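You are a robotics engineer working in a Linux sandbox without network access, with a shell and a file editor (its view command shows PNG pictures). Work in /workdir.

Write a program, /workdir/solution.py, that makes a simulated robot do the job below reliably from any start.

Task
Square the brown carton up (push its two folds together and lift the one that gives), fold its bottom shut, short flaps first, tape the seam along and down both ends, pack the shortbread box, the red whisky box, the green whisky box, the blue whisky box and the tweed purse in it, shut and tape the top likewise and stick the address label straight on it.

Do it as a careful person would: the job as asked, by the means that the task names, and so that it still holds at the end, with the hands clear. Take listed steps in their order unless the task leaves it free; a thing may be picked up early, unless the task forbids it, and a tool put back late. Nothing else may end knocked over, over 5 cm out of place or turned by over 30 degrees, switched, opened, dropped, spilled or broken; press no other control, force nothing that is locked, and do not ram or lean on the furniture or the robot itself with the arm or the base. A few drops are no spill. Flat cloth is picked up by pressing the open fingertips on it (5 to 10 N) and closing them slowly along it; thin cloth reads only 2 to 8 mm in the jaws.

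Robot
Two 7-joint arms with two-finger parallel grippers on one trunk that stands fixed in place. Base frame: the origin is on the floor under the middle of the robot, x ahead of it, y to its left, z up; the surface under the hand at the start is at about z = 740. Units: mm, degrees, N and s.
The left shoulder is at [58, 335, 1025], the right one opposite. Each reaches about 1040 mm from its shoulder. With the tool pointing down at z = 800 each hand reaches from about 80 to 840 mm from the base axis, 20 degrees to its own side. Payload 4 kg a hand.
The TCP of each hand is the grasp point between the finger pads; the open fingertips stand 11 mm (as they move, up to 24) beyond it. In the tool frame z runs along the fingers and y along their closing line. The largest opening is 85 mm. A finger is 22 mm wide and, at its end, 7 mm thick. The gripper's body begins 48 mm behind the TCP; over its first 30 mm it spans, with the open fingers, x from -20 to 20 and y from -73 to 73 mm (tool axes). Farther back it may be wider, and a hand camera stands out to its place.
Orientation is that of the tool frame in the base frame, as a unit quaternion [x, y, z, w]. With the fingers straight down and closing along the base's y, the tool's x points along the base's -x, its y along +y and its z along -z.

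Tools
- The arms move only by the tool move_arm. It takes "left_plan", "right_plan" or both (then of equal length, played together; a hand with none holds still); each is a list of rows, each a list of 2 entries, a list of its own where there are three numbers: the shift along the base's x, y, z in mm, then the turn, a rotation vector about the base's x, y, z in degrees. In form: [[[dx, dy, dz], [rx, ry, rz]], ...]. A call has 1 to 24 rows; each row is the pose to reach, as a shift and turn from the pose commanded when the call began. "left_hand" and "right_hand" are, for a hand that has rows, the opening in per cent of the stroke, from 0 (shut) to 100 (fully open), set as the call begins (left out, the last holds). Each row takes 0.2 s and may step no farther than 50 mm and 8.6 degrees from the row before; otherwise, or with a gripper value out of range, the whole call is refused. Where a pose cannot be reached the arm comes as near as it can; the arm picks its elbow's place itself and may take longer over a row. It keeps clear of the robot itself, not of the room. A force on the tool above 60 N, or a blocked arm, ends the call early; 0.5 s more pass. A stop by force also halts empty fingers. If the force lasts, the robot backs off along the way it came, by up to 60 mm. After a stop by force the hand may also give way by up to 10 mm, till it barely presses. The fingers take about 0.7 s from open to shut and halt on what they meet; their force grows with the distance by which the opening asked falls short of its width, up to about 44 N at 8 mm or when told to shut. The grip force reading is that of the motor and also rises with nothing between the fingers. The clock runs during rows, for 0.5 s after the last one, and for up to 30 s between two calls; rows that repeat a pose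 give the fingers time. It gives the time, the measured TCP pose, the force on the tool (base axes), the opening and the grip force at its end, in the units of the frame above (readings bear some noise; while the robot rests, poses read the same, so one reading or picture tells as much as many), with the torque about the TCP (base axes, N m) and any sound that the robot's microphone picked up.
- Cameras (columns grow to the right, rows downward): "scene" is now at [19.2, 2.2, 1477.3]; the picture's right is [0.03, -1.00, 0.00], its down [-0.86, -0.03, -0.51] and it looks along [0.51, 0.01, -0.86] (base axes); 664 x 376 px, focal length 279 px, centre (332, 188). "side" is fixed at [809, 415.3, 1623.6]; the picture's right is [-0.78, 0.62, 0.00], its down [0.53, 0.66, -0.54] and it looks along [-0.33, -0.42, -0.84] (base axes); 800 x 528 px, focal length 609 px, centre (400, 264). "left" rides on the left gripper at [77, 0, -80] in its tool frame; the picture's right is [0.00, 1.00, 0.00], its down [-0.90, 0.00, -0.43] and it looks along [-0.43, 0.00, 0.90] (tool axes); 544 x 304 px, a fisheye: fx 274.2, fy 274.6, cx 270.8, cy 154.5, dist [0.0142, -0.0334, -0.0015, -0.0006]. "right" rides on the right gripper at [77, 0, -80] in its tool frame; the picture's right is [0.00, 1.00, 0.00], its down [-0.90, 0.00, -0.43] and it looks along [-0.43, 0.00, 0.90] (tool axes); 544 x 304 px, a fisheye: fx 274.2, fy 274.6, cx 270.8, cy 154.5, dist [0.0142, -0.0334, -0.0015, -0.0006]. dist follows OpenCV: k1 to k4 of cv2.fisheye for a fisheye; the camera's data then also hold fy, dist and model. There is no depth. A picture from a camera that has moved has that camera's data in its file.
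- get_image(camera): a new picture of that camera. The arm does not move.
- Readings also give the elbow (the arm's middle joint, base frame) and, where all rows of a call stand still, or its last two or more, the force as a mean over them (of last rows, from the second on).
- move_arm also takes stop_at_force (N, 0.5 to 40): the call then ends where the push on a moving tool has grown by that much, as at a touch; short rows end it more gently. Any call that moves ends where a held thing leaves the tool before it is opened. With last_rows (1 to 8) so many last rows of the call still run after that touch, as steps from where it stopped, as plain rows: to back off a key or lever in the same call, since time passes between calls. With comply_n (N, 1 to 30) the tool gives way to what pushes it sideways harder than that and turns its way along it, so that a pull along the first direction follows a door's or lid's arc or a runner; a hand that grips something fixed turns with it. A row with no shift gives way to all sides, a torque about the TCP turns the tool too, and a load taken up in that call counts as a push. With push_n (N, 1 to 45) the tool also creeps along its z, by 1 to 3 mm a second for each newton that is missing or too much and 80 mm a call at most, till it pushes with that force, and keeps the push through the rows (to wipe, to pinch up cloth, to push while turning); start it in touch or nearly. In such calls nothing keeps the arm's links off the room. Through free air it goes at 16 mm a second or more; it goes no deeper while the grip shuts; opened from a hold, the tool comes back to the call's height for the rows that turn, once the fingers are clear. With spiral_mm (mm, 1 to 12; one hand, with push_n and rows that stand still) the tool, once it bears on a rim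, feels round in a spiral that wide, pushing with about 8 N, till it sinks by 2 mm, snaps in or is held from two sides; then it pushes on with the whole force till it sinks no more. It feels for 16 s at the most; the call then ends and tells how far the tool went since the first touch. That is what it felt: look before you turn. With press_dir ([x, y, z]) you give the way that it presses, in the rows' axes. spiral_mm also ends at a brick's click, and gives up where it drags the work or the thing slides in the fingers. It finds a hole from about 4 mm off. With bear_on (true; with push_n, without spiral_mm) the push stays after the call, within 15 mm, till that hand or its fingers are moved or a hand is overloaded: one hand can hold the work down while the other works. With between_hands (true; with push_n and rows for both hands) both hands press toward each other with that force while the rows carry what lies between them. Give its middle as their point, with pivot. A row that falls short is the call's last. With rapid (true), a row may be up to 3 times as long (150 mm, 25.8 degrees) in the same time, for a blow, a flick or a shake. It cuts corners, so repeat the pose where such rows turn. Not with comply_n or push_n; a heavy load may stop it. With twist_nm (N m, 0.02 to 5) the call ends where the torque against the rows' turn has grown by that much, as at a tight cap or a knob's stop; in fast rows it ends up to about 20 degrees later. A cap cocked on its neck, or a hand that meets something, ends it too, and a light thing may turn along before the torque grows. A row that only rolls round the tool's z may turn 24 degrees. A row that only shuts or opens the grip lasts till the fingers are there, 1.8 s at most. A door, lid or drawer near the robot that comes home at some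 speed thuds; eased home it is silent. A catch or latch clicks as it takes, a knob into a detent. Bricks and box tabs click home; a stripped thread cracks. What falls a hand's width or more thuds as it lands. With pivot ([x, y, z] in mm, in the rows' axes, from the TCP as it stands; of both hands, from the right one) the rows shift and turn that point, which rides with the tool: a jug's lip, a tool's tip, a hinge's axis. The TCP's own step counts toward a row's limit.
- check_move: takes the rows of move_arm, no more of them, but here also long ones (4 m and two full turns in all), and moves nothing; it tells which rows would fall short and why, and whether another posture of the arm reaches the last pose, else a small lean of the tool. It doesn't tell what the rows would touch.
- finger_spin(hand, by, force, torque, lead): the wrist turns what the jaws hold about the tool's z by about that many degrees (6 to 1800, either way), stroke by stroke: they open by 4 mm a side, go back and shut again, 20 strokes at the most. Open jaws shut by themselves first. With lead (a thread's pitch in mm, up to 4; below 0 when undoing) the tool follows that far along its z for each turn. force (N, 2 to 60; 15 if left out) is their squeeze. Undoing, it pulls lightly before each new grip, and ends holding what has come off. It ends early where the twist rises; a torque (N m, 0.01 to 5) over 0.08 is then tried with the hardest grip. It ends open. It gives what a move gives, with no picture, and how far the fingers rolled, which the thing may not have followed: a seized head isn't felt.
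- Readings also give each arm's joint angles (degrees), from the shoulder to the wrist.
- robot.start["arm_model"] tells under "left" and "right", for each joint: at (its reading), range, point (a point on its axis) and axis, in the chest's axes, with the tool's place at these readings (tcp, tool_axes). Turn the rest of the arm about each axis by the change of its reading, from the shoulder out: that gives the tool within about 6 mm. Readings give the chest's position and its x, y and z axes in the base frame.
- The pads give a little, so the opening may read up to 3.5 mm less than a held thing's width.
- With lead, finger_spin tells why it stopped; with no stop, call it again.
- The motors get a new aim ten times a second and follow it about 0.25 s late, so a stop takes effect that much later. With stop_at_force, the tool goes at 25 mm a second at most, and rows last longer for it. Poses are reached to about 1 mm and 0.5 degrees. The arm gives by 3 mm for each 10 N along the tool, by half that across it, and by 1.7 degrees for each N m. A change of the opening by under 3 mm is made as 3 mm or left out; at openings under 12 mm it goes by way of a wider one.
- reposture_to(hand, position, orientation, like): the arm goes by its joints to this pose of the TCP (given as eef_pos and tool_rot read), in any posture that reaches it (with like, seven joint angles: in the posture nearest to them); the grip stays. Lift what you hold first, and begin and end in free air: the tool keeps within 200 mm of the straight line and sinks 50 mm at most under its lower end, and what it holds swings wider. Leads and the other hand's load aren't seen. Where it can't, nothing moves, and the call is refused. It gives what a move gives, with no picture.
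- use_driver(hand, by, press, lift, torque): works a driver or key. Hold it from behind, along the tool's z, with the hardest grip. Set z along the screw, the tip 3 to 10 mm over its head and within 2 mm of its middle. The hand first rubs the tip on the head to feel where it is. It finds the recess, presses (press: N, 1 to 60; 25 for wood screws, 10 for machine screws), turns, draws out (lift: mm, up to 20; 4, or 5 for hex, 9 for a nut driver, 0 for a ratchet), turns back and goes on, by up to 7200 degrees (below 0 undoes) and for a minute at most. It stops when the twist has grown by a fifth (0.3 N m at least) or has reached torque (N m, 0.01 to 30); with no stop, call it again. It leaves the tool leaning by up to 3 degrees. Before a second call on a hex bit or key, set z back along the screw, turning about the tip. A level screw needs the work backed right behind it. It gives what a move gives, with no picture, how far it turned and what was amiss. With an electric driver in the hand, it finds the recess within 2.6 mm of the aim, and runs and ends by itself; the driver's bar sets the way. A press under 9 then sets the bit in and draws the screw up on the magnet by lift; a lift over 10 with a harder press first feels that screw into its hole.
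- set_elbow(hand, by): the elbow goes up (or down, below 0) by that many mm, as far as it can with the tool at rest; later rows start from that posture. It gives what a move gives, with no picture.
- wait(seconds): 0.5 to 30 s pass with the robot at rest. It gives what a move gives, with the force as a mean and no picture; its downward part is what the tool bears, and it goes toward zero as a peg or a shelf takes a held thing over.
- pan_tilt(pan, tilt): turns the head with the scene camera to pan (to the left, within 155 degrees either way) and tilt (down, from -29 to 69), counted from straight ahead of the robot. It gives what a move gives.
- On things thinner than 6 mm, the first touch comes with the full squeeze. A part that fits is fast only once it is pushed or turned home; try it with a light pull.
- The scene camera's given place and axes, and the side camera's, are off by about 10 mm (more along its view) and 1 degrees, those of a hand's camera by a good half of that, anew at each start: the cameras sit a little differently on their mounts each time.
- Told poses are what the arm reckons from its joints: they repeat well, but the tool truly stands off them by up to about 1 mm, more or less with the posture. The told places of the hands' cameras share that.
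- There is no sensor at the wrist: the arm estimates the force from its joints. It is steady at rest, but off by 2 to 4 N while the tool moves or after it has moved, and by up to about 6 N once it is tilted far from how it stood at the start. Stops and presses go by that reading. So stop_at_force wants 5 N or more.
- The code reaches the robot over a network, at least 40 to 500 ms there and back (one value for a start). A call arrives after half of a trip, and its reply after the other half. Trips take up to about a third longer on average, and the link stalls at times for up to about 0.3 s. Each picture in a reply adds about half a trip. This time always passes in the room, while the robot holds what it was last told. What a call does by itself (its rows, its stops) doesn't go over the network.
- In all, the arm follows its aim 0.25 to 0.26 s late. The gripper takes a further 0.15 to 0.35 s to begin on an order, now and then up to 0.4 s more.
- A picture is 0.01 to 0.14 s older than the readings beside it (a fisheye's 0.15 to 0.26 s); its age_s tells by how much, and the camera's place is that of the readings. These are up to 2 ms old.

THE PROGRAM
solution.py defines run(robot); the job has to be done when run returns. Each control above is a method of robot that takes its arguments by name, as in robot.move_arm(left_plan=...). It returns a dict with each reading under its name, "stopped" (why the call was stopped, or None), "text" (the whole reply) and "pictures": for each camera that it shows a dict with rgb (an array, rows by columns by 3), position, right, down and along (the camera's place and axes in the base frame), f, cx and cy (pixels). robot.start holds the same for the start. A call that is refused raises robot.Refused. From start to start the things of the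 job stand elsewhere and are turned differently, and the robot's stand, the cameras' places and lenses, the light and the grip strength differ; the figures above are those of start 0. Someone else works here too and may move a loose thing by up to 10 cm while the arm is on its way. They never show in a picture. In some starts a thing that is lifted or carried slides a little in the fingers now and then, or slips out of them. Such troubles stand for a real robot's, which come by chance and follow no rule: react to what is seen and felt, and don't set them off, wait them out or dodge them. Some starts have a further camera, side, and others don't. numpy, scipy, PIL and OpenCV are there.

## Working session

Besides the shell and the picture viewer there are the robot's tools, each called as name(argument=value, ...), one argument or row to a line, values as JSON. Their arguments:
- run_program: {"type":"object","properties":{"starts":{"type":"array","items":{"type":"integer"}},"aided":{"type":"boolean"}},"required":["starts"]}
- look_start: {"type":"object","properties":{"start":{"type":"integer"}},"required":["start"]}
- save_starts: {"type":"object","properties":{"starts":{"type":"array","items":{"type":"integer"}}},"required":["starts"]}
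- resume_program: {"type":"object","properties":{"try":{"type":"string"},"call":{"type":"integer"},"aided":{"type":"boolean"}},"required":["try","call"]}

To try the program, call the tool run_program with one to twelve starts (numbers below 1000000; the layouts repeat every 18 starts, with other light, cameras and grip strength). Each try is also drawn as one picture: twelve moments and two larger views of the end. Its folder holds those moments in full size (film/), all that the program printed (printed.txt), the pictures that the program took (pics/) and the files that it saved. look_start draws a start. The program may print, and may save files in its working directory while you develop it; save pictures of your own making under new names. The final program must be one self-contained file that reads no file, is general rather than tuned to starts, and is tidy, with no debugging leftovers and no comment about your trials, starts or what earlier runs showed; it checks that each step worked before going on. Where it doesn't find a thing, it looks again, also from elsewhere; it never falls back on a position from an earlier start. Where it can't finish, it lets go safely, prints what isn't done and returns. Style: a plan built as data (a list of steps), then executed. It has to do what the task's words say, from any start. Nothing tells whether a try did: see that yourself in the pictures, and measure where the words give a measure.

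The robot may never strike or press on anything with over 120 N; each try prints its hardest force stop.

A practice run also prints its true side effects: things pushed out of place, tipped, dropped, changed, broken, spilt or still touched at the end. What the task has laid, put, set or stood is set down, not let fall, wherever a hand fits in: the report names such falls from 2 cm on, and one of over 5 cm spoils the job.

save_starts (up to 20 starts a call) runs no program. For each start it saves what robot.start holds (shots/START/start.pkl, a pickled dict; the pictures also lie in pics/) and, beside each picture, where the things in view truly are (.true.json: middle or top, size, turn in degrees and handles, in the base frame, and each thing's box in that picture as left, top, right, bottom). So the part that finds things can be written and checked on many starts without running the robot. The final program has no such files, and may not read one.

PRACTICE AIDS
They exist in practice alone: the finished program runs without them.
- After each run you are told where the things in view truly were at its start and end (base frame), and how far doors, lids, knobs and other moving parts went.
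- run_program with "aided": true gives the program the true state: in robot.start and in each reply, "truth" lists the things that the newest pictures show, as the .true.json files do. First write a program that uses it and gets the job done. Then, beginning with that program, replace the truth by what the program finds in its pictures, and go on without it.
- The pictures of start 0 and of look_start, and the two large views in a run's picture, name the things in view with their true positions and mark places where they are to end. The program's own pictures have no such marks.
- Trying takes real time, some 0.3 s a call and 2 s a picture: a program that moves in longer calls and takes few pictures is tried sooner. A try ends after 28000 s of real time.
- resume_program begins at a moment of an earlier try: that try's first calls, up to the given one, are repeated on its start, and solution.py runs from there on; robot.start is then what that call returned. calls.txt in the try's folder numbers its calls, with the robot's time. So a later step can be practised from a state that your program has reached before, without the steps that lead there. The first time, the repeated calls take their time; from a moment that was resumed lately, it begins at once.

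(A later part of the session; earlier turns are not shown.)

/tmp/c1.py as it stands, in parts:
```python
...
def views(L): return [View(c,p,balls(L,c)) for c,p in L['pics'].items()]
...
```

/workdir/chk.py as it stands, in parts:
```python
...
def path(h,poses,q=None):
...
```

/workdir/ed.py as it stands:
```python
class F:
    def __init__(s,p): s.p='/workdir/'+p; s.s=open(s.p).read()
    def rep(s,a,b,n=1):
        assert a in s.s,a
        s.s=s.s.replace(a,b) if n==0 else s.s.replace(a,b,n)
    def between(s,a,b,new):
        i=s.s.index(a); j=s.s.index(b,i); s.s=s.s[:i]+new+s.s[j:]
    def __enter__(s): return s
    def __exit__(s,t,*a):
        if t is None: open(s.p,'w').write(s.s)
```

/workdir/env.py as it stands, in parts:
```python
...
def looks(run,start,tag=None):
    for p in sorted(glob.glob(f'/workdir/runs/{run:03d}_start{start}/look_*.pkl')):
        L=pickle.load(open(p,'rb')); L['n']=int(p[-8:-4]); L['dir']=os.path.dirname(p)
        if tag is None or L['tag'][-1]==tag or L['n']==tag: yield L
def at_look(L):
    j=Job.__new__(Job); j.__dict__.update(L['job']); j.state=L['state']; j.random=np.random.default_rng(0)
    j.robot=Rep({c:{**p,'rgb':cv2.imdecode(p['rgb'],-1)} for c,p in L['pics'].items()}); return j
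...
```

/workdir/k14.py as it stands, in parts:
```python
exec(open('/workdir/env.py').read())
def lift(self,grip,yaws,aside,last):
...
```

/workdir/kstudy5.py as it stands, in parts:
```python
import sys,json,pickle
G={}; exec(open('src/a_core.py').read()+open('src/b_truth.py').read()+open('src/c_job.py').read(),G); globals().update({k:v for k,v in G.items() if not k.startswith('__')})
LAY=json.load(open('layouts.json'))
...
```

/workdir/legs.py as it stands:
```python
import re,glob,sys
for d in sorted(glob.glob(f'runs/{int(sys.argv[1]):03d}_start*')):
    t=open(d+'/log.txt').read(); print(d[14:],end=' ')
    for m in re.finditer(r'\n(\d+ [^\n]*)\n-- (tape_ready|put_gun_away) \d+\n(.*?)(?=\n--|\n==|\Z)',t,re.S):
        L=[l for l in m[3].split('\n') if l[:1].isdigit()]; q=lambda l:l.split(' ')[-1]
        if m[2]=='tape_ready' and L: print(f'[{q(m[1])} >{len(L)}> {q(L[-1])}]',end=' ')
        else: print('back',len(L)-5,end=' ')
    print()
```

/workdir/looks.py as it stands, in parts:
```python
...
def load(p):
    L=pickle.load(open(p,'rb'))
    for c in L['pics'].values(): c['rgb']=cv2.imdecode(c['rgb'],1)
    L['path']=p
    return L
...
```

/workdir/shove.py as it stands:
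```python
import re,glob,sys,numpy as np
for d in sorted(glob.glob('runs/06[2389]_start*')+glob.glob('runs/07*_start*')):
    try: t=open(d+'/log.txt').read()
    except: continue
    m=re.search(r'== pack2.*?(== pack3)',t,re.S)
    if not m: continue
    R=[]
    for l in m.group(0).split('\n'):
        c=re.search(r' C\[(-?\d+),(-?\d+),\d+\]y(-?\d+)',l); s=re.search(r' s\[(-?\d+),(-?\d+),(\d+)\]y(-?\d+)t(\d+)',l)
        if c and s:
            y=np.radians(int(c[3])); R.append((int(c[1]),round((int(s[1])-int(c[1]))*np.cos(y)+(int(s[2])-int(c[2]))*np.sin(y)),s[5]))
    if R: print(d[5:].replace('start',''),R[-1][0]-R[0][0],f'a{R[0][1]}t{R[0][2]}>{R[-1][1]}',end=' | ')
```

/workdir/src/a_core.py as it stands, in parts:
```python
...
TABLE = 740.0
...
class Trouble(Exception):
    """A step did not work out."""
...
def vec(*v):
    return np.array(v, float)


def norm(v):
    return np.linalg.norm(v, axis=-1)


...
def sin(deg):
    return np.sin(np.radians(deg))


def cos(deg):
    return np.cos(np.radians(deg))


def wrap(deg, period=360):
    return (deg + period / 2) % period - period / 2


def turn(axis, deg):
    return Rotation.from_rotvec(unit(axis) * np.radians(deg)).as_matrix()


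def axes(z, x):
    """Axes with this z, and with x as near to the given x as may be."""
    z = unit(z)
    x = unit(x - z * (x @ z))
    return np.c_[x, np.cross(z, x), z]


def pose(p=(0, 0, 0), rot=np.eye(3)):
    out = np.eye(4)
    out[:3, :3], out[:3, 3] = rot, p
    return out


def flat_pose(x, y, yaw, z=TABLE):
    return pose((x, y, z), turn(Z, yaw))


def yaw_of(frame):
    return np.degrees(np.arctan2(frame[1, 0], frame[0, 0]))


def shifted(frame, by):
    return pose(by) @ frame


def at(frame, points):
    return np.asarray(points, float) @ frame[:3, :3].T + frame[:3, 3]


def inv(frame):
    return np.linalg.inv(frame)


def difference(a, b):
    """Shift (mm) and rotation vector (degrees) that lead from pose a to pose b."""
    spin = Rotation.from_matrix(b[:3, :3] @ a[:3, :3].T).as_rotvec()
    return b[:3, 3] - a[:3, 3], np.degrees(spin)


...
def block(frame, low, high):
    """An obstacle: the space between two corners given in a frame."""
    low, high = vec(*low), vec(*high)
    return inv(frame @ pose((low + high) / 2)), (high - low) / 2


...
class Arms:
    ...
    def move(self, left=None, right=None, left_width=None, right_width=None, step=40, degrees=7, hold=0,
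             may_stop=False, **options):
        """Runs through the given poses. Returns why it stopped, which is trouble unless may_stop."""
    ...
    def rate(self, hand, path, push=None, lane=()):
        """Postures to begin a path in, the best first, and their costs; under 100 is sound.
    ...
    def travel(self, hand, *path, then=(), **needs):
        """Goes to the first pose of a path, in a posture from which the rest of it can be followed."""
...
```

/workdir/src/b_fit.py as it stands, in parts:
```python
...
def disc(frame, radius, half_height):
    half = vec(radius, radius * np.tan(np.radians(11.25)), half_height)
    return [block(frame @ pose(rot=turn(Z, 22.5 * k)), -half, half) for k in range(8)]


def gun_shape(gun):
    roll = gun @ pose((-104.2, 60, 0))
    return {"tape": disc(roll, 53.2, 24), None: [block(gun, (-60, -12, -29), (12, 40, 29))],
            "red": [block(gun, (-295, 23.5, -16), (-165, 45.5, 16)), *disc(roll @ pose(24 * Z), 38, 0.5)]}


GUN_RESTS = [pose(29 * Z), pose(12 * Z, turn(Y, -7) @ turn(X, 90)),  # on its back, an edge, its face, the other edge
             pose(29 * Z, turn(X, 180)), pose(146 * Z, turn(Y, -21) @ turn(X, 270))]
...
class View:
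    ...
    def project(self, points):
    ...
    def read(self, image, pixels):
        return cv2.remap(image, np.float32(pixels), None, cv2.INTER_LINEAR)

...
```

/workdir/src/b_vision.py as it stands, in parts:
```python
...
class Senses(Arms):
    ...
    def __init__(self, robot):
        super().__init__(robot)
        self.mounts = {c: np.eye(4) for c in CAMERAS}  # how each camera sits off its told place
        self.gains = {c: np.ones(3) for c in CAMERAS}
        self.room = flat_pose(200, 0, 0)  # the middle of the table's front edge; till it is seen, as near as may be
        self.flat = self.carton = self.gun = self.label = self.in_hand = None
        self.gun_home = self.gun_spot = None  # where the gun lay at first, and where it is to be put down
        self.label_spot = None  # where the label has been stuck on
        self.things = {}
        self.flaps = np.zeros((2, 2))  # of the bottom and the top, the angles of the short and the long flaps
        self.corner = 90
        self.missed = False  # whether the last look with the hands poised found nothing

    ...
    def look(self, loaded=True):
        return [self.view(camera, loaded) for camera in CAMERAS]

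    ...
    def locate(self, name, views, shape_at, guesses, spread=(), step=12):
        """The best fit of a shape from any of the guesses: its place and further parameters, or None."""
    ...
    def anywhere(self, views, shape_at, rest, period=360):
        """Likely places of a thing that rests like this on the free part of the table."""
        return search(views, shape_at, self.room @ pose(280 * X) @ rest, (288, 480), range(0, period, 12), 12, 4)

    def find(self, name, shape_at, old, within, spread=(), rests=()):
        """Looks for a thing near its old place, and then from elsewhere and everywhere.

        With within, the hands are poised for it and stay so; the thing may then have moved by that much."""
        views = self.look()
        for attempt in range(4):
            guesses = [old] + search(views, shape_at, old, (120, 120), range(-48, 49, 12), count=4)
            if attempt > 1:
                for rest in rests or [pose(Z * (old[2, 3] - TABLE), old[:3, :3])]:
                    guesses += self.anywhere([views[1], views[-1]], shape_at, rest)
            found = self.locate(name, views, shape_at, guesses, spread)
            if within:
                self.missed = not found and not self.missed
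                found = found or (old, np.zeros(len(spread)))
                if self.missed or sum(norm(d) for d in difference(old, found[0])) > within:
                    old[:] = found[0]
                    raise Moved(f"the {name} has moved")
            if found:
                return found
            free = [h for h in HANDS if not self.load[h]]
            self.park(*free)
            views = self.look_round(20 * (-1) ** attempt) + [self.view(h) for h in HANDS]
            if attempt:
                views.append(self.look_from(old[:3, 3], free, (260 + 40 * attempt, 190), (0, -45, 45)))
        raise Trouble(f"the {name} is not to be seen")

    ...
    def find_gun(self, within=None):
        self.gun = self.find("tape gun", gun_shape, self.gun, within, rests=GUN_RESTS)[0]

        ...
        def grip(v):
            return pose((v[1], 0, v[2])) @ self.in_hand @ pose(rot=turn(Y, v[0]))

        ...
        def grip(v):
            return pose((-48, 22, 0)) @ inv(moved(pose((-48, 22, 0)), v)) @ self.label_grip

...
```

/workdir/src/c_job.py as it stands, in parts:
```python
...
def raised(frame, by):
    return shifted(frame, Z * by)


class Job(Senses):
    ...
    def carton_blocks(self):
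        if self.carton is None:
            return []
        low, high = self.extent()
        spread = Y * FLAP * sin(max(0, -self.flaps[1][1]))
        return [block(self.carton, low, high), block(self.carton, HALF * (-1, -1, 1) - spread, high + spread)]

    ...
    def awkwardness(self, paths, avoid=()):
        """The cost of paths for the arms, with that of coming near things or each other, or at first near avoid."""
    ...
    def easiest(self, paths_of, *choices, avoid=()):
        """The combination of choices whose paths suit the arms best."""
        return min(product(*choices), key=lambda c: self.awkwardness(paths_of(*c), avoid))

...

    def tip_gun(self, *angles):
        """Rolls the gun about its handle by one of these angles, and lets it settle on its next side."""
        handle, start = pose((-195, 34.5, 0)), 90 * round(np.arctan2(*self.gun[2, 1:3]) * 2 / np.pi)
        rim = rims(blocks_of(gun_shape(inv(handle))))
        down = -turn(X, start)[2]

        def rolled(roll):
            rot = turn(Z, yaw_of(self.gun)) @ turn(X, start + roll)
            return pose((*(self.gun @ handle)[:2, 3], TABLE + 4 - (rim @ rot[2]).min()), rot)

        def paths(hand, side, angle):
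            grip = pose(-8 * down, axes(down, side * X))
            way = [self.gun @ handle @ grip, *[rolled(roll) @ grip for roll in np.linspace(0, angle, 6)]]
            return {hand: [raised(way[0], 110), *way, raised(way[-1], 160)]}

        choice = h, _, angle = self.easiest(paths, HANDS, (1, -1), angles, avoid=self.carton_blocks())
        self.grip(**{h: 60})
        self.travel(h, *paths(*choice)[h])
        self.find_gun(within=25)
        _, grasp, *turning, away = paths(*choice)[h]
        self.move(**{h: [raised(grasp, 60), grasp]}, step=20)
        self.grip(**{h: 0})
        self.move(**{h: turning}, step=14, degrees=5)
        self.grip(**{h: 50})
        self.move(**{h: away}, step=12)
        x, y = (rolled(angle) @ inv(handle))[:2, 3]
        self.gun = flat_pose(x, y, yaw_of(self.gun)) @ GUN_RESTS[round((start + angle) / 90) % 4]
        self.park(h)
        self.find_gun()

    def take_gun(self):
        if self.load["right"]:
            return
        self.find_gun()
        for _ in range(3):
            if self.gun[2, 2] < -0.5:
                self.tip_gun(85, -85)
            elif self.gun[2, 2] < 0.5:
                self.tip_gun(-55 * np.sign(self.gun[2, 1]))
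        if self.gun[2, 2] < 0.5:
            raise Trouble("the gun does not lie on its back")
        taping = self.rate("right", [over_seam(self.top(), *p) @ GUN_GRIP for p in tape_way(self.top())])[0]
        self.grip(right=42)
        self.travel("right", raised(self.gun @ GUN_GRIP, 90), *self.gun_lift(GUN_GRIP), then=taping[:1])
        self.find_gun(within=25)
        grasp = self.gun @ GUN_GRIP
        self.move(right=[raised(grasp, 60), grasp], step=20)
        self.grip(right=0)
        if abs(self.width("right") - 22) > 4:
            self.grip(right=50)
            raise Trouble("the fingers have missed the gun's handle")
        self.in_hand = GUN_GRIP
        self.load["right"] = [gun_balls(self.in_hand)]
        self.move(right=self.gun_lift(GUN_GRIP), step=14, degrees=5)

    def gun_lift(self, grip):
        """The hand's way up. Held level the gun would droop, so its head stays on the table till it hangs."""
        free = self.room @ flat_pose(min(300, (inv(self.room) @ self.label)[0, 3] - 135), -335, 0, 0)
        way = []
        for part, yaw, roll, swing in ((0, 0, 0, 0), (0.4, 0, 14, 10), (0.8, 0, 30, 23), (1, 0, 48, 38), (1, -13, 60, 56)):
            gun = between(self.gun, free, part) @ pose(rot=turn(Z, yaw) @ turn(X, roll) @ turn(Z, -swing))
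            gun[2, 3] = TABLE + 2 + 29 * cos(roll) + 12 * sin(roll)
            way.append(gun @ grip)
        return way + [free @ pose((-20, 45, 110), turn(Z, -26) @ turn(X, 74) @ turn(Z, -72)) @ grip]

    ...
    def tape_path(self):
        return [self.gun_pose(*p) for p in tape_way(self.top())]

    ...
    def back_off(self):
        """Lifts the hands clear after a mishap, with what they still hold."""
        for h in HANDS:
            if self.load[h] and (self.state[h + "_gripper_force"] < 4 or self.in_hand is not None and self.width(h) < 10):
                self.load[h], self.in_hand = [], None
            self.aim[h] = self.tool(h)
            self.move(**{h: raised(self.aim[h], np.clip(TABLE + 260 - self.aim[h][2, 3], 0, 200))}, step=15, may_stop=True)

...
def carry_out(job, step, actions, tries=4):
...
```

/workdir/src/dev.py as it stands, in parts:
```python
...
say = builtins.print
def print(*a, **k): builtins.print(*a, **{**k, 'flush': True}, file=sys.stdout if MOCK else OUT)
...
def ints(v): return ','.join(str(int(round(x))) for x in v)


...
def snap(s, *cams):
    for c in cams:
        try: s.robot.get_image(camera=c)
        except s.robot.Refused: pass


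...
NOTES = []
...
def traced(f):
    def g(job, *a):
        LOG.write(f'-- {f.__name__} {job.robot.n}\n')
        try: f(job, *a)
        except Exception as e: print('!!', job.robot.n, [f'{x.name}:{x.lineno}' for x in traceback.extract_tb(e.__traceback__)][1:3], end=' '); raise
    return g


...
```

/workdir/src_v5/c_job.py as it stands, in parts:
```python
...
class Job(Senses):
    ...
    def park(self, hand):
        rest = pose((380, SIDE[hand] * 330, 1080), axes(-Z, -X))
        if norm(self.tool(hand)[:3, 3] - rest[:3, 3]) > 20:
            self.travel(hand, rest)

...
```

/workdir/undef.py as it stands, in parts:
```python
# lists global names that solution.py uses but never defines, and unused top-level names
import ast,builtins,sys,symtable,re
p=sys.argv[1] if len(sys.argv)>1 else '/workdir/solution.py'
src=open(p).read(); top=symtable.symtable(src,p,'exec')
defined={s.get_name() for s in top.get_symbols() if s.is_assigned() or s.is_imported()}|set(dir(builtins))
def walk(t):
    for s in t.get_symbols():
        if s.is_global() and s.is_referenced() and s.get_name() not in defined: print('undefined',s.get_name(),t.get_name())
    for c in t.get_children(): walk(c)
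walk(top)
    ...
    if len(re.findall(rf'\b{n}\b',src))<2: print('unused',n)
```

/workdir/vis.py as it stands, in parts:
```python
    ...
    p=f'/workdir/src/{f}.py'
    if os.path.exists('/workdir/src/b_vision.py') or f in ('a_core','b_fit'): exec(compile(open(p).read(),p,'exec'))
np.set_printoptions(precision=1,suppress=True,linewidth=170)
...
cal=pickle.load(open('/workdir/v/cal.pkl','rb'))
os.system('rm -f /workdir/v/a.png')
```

```bash
cd /workdir
grep -E 'TROUBLE' /tmp/mA.txt /tmp/mB.txt; grep -oE 'tape[12]\{[^}]*\}' /tmp/mA.txt /tmp/mB.txt | grep -E '=-|=[0-4]@' | tr '\n' ' '; cat > k15.py <<'E'
exec(open('/workdir/env.py').read())
L=[L for L in looks(69,42) if 680<L['n']<690][0]; j=at_look(L); print(L['n'],j.gun.round(2))
ims=[]
for v in j.look():
    if v.name=='left': continue
    U,V=np.meshgrid(np.arange(-320,40,.33),np.arange(130,-40,-.33)); P=at(j.gun,np.stack([U,V,0*U-29],-1))
    im=np.clip(v.read(v.rgb,v.project(P))*1.3,0,255).astype(np.uint8)[...,::-1].copy()
    for u in range(-300,40,50): cv2.line(im,(int((u+320)/.33),0),(int((u+320)/.33),12),(255,255,255)); cv2.putText(im,str(u),(int((u+320)/.33),25),0,.5,(255,255,255))
    for u,w in product(range(-300,40,25),range(-25,130,25)): cv2.circle(im,(int((u+320)/.33),int((130-w)/.33)),2 if (u,w)!=(0,0) else 5,(255,255,0),-1)
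    ims.append(im)
cv2.imwrite('/workdir/v/a.png',np.vstack(ims))
E
python k15.py
```

```text
/tmp/mA.txt:tape1{Jr=3@535j4 roomr=5@525b9/8} /tmp/mB.txt:tape1{roomr=2@445b1/8} /tmp/mB.txt:tape2{roomr=2@445b1/8} 685 [[  -0.3   -0.9   -0.   673.3]
 [  -0.9    0.3    0.  -408.5]
 [   0.     0.    -1.   769. ]
 [   0.     0.     0.     1. ]]
```

View /workdir/v/a.png

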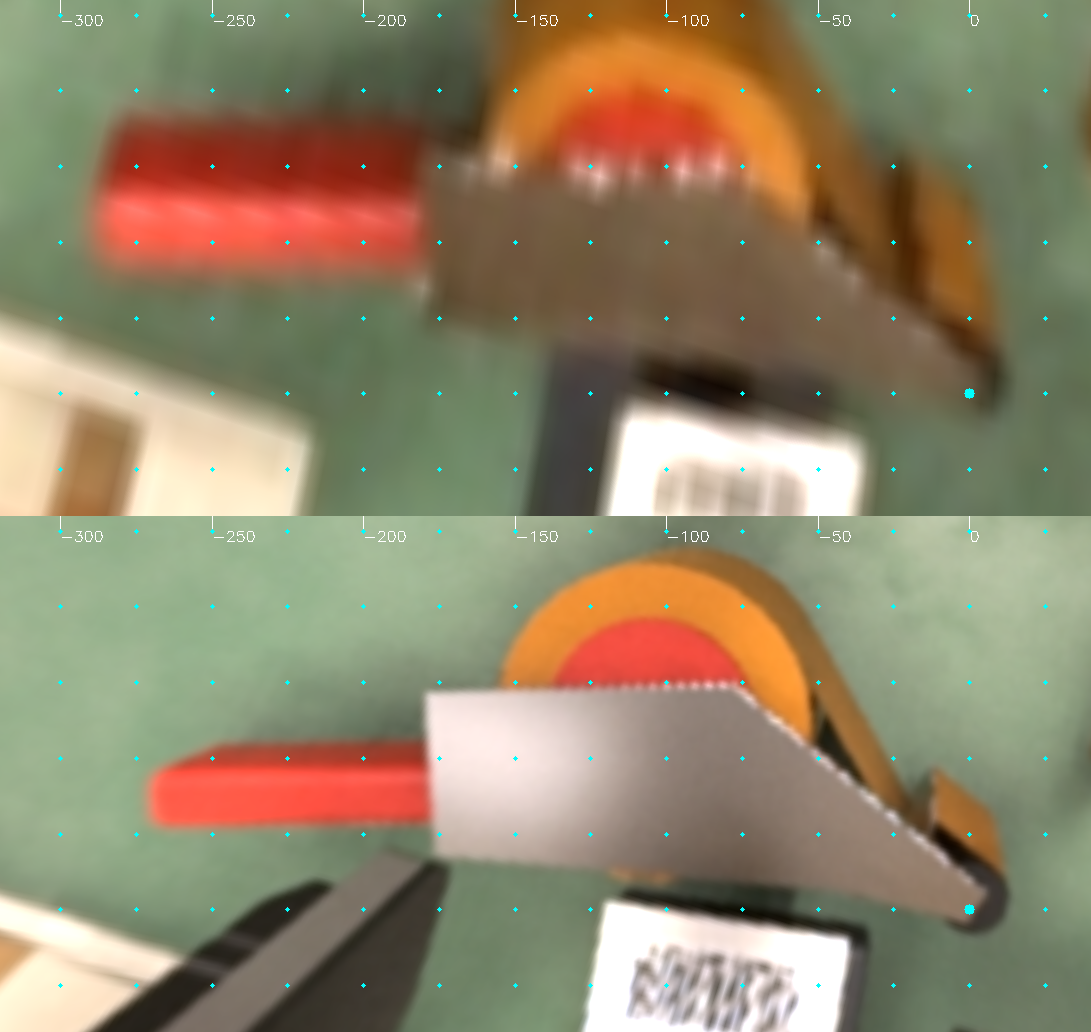

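```bash
cd /workdir && cat pre1.py; python - <<'P'
from ed import F
with F('src/b_fit.py') as f:
    f.rep('''    return {"tape": disc(roll, 53.2, 24), None: [block(gun, (-60, -12, -29), (12, 40, 29))],
''','''    return {"tape": disc(roll, 53.2, 24),
            None: [block(gun, (-60, -12, -29), (12, 40, 29)), block(gun, (-180, 8, -29), (-50, 75, -27))],
''')
with F('src/b_vision.py') as f:
    f.rep('''            if attempt > 1:
                for rest in rests or [pose(Z * (old[2, 3] - TABLE), old[:3, :3])]:
                    guesses += self.anywhere([views[1], views[-1]], shape_at, rest)
''','''            if attempt > 1 or rests:
                for rest in rests or [pose(Z * (old[2, 3] - TABLE), old[:3, :3])]:
                    guesses += self.anywhere([views[attempt > 0], views[-1]], shape_at, rest)
''')
    f.rep("rests=GUN_RESTS)[0]","rests=GUN_RESTS * self.gun_fell)[0]\n        self.gun_fell = False")
    f.rep('''        self.label_spot = None''','''        self.gun_fell = False
        self.label_spot = None''')
t=open('src/c_job.py').read()
a,b=t.index('    def tip_gun('),t.index('        taping = self.rate("right"')
t=t[:a]+'''    def gun_stage(self):
        """The place from which the gun is lifted, clear of the label and the lamps."""
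        return self.room @ flat_pose(min(300, (inv(self.room) @ self.label)[0, 3] - 135), -335, 0, 0)

    def fetching_path(self, side, lean, tilt):
        """Poses that pinch the end of the gun's handle (2), lift it so that the gun hangs, and lay it on its back."""
        def hand(point, yaw, lean, tilt):
            return pose(point, turn(Z, yaw) @ turn(X, lean) @ turn(Y, tilt) @ axes(-Z, side * X)) @ pose(-10 * Z)

        stage, end = self.gun_stage(), at(self.gun, (-272, 34.5, 0))
        end[2] = max(end[2], TABLE + 15 + 0.3 * np.hypot(lean, tilt))
        ahead, yaw = turn(Z, yaw_of(self.gun)) @ X, yaw_of(stage)
        angle = wrap(yaw_of(self.gun) + 180 * (self.gun[2, 2] < self.gun[2, 1]) - yaw)
        nearer = X * max(0, at(inv(self.room), end + 140 * ahead)[0] - 290)
        hanging, over = vec(*(end + 140 * ahead - nearer)[:2], TABLE + 385), at(stage, (-100, 34.5, 385))
        grasp = hand(end, yaw + angle, lean, tilt)
        return [raised(grasp, 110), grasp, shifted(grasp, 70 * ahead + 170 * Z - nearer / 3),
                *[hand(hanging * f + over * (1 - f), yaw + angle * f, lean * f / 2, tilt * f / 2) for f in (1, 0.5, 0)],
                *[hand(at(stage, (-back - 272 * cos(t), 34.5, 284 * sin(t) + 29 * cos(t))), yaw, 0, 20 - t * 0.6)
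                  for t, back in ((90, 100), (75, 100), (60, 100), (45, 90), (25, 40))],
                hand(at(stage, (-272, 34.5, 62 - 32 * abs(self.gun[2, 2]))), yaw, 62 - 62 * abs(self.gun[2, 2]), 20)]

    def fetch_gun(self):
        """Brings the gun back from wherever and however it lies."""
        way = self.easiest(lambda *way: {"right": self.fetching_path(*way)}, (1, -1), (0, 12, -12, 24, -24), (0, 25, -25),
                           avoid=self.carton_blocks())
        self.park("left")
        self.grip(right=60)
        self.travel("right", *self.fetching_path(*way))
        self.find_gun(within=25)
        _, grasp, *path = self.fetching_path(*way)
        self.move(right=[raised(grasp, 60), grasp], step=20)
        self.grip(right=29 - 10 * abs(self.gun[2, 2]))  # lightly, so that it can swing
        self.gun, self.gun_fell = self.gun_stage() @ GUN_RESTS[0], True
        self.move(right=path, step=14, degrees=6)
        self.grip(right=55)
        self.move(right=self.aim["right"] @ pose(-130 * Z), step=15)
        self.park("right")

    def take_gun(self):
        if self.load["right"]:
            return
        for _ in range(3):
            self.find_gun()
            shift, spin = difference(self.gun, self.gun_stage())
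            if norm(shift) < 160 and norm(spin) < 45 or norm((self.gun - self.gun_home)[:3, 3]) < 10:
                break
            self.fetch_gun()
        else:
            raise Trouble("the gun does not lie ready")
'''+t[b:]
open('src/c_job.py','w').write(t)
with F('src/c_job.py') as f:
    f.rep('''        free = self.room @ flat_pose(min(300, (inv(self.room) @ self.label)[0, 3] - 135), -335, 0, 0)
        way = []
''','''        free, way = self.gun_stage(), []
''')
    f.rep('''                self.load[h], self.in_hand = [], None
            self.aim[h]''','''                self.load[h], self.in_hand, self.gun_fell = [], None, self.in_hand is not None
            self.aim[h]''')
P
python mk.py; python undef.py | grep -v LOG; cat > k16.py <<'E'
exec(open('/workdir/env.py').read())
import time
for st,n0 in ((42,658),(43,628)):
    for L in [L for L in looks(69,st,'find') if L['n']>n0 and L['tag'][0]=='find'][:9] or [L for L in looks(69,st) if L['n']>n0][:3]:
        j=at_look(L); views=j.look(); t0=time.time(); NOTES.clear()
        G=[g for r in GUN_RESTS for g in j.anywhere([views[0],views[-1]],gun_shape,r)]
        f=j.locate('tape gun',views,gun_shape,G)
        print(st,L['n'],f and (f[0][:3,3],round(yaw_of(f[0])),f[0][2,:3]),sorted([round(100*n[0]) for n in NOTES])[-4:],round(time.time()-t0))
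        if f and L['n']<n0+12:
            j.gun=f[0]; print(sorted((round(j.awkwardness({'right':j.fetching_path(*w)},j.carton_blocks())),w) for w in product((1,-1),(0,12,-12,24,-24),(0,25,-25)))[:4])
        if L['n']>n0+25: break
E
python k16.py
```

```text
job.gun_home = job.gun.copy(); job.gun_spot = job.gun.copy()
def show(k): say('gun', k, job.robot.n, job.gun[:3, 3], job.gun[2, :3], round(yaw_of(job.gun)), [(t['centre'], t['yaw'], t['tilt']) for c, r in SEEN for t in r.get('truth', []) if t['name'] == 'red tape gun'][:1])
_lift = Job.gun_lift
for k in (4, 5, 5, 3, 6):
    Job.gun_lift = lambda s, g: _lift(s, g)[:k]
    if not carry_out(job, 'take', [(traced(Job.take_gun),)], 2): break
    if k == 6: break
    job.load['right'], job.in_hand = [], None
    job.grip(right=80); job.back_off()
    job.find_gun(); show(k); job.snap('side')
undefined self top
unused __getattr__
unused _easiest
unused optimize
unused os
42 663 (array([ 676. , -408.6,  769. ]), -107, array([ 0.,  0., -1.])) [57, 90, 90, 91] 15
[(13, (1, -24, -25)), (18, (1, -24, 0)), (38, (1, -24, 25)), (51, (-1, -24, -25))]
42 685 (array([ 674.1, -406.8,  769. ]), -108, array([ 0.,  0., -1.])) [47, 61, 75, 77] 16
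43 633 (array([ 804.5, -291.8,  769. ]), -99, array([ 0.,  0., -1.])) [63, 85, 86, 88] 17
[(322, (1, -24, 0)), (324, (-1, -24, 0)), (388, (1, -24, -25)), (389, (-1, -24, -25))]
43 636 (array([ 804.1, -291.8,  769. ]), -100, array([ 0.,  0., -1.])) [65, 84, 85, 86] 16
[(321, (1, -24, 0)), (323, (-1, -24, 0)), (384, (1, -24, -25)), (386, (-1, -24, -25))]
43 658 (array([ 808.2, -287.2,  769. ]), -97, array([ 0.,  0., -1.])) [49, 50, 72, 73] 16
```

```bash
cd /workdir && python - <<'P'
from ed import F
with F('src/c_job.py') as f:
    f.rep('''        self.park("left")
        self.grip(right=60)
''','''        width = 32 - 10 * abs(self.gun[2, 2])
        self.park("left")
        self.grip(right=width + 22)
''')
    f.rep("self.grip(right=29 - 10 * abs(self.gun[2, 2]))","self.grip(right=width - 3)")
    f.rep('''        self.grip(right=55)
        self.move(right=self.aim["right"] @ pose(-130 * Z), step=15)
''','''        self.grip(right=width + 22)
        self.move(right=[raised(path[-1] @ pose(-45 * Z), by) for by in (0, 70)], step=12)
''')
P
cat > pre2.py <<'E'
job.carton = job.room @ flat_pose(175, 60, 10, 50.5); job.flaps[:] = 90
_fetch = Job.fetch_gun
def fetch(s):
    say('fetch', s.robot.n, ints((inv(s.room) @ s.gun)[:2, 3]), ints(s.gun[2, 1:3]), round(yaw_of(s.gun))); s.snap('side'); _fetch(s); s.snap('side')
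Job.fetch_gun = fetch
_lift = Job.gun_lift
for k in (7, 5, 6, 4, 7, 0):
    Job.gun_lift = lambda s, g: _lift(s, g)[:k or 6]
    if not carry_out(job, 'take', [(traced(Job.take_gun),)], 2): say('FAILED', k); job.snap('side'); break
    if k == 0: break
    if k == 7: job.travel('right', *job.tape_path())
    job.load['right'], job.in_hand, job.gun_fell = [], None, True
    say('drop', k, job.robot.n)
    job.grip(right=40); job.back_off()
E
python mk.py stop=square post=/workdir/pre2.py goods=0 flaps='"x"'; cat dev.json
```

```text
{"gun": 1, "goods": 0, "loud": 0, "flaps": "x", "stop": "square", "post": "/workdir/pre2.py"}
```

run_program(
  starts=[11,43],
  aided=true,
)

```text
start 11: the program ran to its end; ended at 546 s after 191 calls; force stops 0; side effects: tape gun on the floor; picture: runs/070_start11/film.png
truly, at the start (base frame, mm): brown carton middle [479.0, 141.0, 742.0], turned -90.0 degrees; shortbread box middle [685.0, 18.0, 758.0], turned -166.0 degrees; brown carton inside top [435.0, 141.0, 818.0], turned -90.0 degrees; whisky box middle [340.0, 303.0, 758.0], turned -85.0 degrees; whisky box middle [424.0, 339.0, 758.0], turned -84.0 degrees; whisky box middle [491.0, 332.0, 758.0], turned -94.0 degrees; tweed purse middle [683.0, 195.0, 752.0], turned -112.0 degrees; address label middle [739.0, -281.0, 815.0], turned -70.0 degrees; brown carton back bottom flap middle [390.0, -9.0, 751.0], turned to 0.0 degrees (shut 90.0, open 0.0); blue connector middle [487.0, 476.0, 748.0], turned -178.0 degrees; brown carton back wall middle [479.0, -9.0, 751.0], turned to 178.0 degrees (shut 90.0, open 0.0); red connector middle [437.0, 474.0, 748.0], turned -178.0 degrees; brown carton left top flap middle [564.0, 176.0, 748.0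], turned to 0.0 degrees (shut 90.0, open 0.0); brown carton left wall middle [479.0, 176.0, 748.0], turned to 2.0 degrees (shut 90.0, open 0.0); white connector middle [387.0, 473.0, 748.0], turned -178.0 degrees; brown carton front bottom flap middle [390.0, 141.0, 742.0], turned to 0.0 degrees (shut 90.0, open 0.0)
truly, at the end (base frame, mm): brown carton middle [473.0, 143.0, 742.0], turned -88.0 degrees; shortbread box middle [693.0, 14.0, 758.0], turned -166.0 degrees; brown carton inside top [428.0, 142.0, 818.0], turned -88.0 degrees; whisky box middle [340.0, 304.0, 758.0], turned -85.0 degrees; whisky box middle [424.0, 339.0, 758.0], turned -84.0 degrees; whisky box middle [491.0, 332.0, 758.0], turned -94.0 degrees; tweed purse middle [683.0, 195.0, 752.0], turned -112.0 degrees; address label middle [739.0, -281.0, 815.0], turned -70.0 degrees; oak stave middle [525.0, -352.0, 815.0], turned 2.0 degrees; oak stave middle [589.0, -350.0, 815.0], turned 2.0 degrees; oak stave middle [526.0, -389.0, 815.0], turned 2.0 degrees; oak stave middle [590.0, -387.0, 815.0], turned 2.0 degrees; oak stave middle [527.0, -426.0, 815.0], turned 2.0 degrees; oak stave middle [591.0, -424.0, 815.0], turned 2.0 degrees; oak stave middle [528.0, -463.0, 815.0], turned 2.0 degrees; oak stave middle [592.0, -461.0, 815.0], turned 2.0 degrees
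truly, parts that move: brown carton back bottom flap turns from 90 (shut) to 0 (open) degrees: 0 at the start, -0.1 to 0 on the way, -0 at the end; brown carton back wall turns from 90 (shut) to 0 (open) degrees: 178 at the start, 178 to 178 on the way, 178 at the end; brown carton left top flap turns from 90 (shut) to 0 (open) degrees: 0 at the start, -0.3 to 0.1 on the way, 0 at the end; brown carton left wall turns from 90 (shut) to 0 (open) degrees: 2 at the start, 2 to 2 on the way, 2 at the end; brown carton front bottom flap turns from 90 (shut) to 0 (open) degrees: 0 at the start, 0 to 0.2 on the way, 0.2 at the end; brown carton left bottom flap turns from 90 (shut) to 0 (open) degrees: 0 at the start, 0 to 0.2 on the way, 0.2 at the end; brown carton back top flap turns from 90 (shut) to 0 (open) degrees: 0 at the start, 0 to 0.5 on the way, 0.4 at the end; brown carton right bottom flap turns from 90 (shut) to 0 (open) degrees: -0 at the start, -0 to 0.3 on the way, 0.2 at the end
drop 7 53
fetch 59 169,-21 0,1 -158
drop 5 89
fetch 95 319,-284 0,1 -68
FAILED 6

start 43: the program ran to its end; ended at 870 s after 318 calls; force stops 0; side effects: none; picture: runs/070_start43/film.png
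truly, at the start (base frame, mm): brown carton middle [506.0, -77.0, 742.0], turned -122.0 degrees; shortbread box middle [630.0, 142.0, 758.0], turned -91.0 degrees; brown carton inside top [468.0, -54.0, 818.0], turned -122.0 degrees; whisky box middle [406.0, 213.0, 758.0], turned -94.0 degrees; whisky box middle [519.0, 160.0, 758.0], turned -128.0 degrees; whisky box middle [711.0, 135.0, 758.0], turned 67.0 degrees; tweed purse middle [738.0, -56.0, 752.0], turned -144.0 degrees; address label middle [778.0, -406.0, 815.0], turned -106.0 degrees; red connector middle [504.0, 308.0, 748.0], turned 175.0 degrees; brown carton back wall middle [427.0, -205.0, 751.0], turned to 178.0 degrees (shut 90.0, open 0.0); white connector middle [454.0, 313.0, 748.0], turned 175.0 degrees; blue connector middle [554.0, 303.0, 748.0], turned 175.0 degrees; brown carton back bottom flap middle [352.0, -158.0, 751.0], turned to 0.0 degrees (shut 90.0, open 0.0); brown carton right wall middle [409.0, -235.0, 744.0], turned to 2.0 degrees (shut 90.0, open 0.0); yellow connector middle [407.0, 317.0, 748.0], turned 175.0 degrees; brown carton back top flap middle [503.0, -252.0, 751.0], turned to 0.0 degrees (shut 90.0, open 0.0)
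truly, at the end (base frame, mm): shortbread box middle [630.0, 142.0, 758.0], turned -91.0 degrees; brown carton inside top [433.0, 8.0, 818.0], turned -119.0 degrees; whisky box middle [406.0, 213.0, 758.0], turned -94.0 degrees; whisky box middle [519.0, 160.0, 758.0], turned -128.0 degrees; whisky box middle [711.0, 135.0, 758.0], turned 67.0 degrees; tweed purse middle [712.0, 4.0, 752.0], turned -176.0 degrees; address label middle [778.0, -406.0, 815.0], turned -106.0 degrees; red tape gun middle [734.0, -43.0, 795.0], turned -127.0 degrees; brown carton left top flap middle [563.0, -24.0, 748.0], turned to 0.0 degrees (shut 90.0, open 0.0); brown carton front top flap middle [549.0, -57.0, 742.0], turned to 0.1 degrees (shut 90.0, open 0.0); leaflet middle [913.0, -126.0, 873.0], turned -96.0 degrees; brown carton back top flap middle [477.0, -188.0, 751.0], turned to 0.5 degrees (shut 90.0, open 0.0); brown carton left wall middle [489.0, 17.0, 748.0], turned to 2.0 degrees (shut 90.0, open 0.0); brown carton right top flap middle [456.0, -216.0, 744.0], turned to -0.1 degrees (shut 90.0, open 0.0); yellow connector middle [407.0, 317.0, 748.0], turned 175.0 degrees; brown carton back wall middle [399.0, -145.0, 751.0], turned to 178.0 degrees (shut 90.0, open 0.0)
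truly, parts that move: brown carton back wall turns from 90 (shut) to 0 (open) degrees: 178 at the start, 178 to 178 on the way, 178 at the end; brown carton back bottom flap turns from 90 (shut) to 0 (open) degrees: 0 at the start, -0.4 to 0.4 on the way, -0.4 at the end; brown carton right wall turns from 90 (shut) to 0 (open) degrees: 2 at the start, 2 to 2 on the way, 2 at the end; brown carton back top flap turns from 90 (shut) to 0 (open) degrees: 0 at the start, 0 to 0.5 on the way, 0.5 at the end; brown carton right bottom flap turns from 90 (shut) to 0 (open) degrees: -0 at the start, -0 to 0.3 on the way, -0 at the end; brown carton right top flap turns from 90 (shut) to 0 (open) degrees: -0 at the start, -0.1 to -0 on the way, -0.1 at the end; brown carton front bottom flap turns from 90 (shut) to 0 (open) degrees: 0 at the start, 0 to 0.2 on the way, 0.2 at the end; brown carton left bottom flap turns from 90 (shut) to 0 (open) degrees: 0 at the start, -0.2 to 0.3 on the way, 0.1 at the end
drop 7 54
fetch 69 291,-115 -1,0 -147
drop 5 99
fetch 105 240,-306 0,1 -72
fetch 125 119,-347 -1,0 -92
fetch 147 179,-164 0,-1 10
drop 6 181
fetch 187 342,-206 -1,0 -93
drop 4 219
drop 7 236
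fetch 260 350,-22 -1,0 -136
FAILED 0
```

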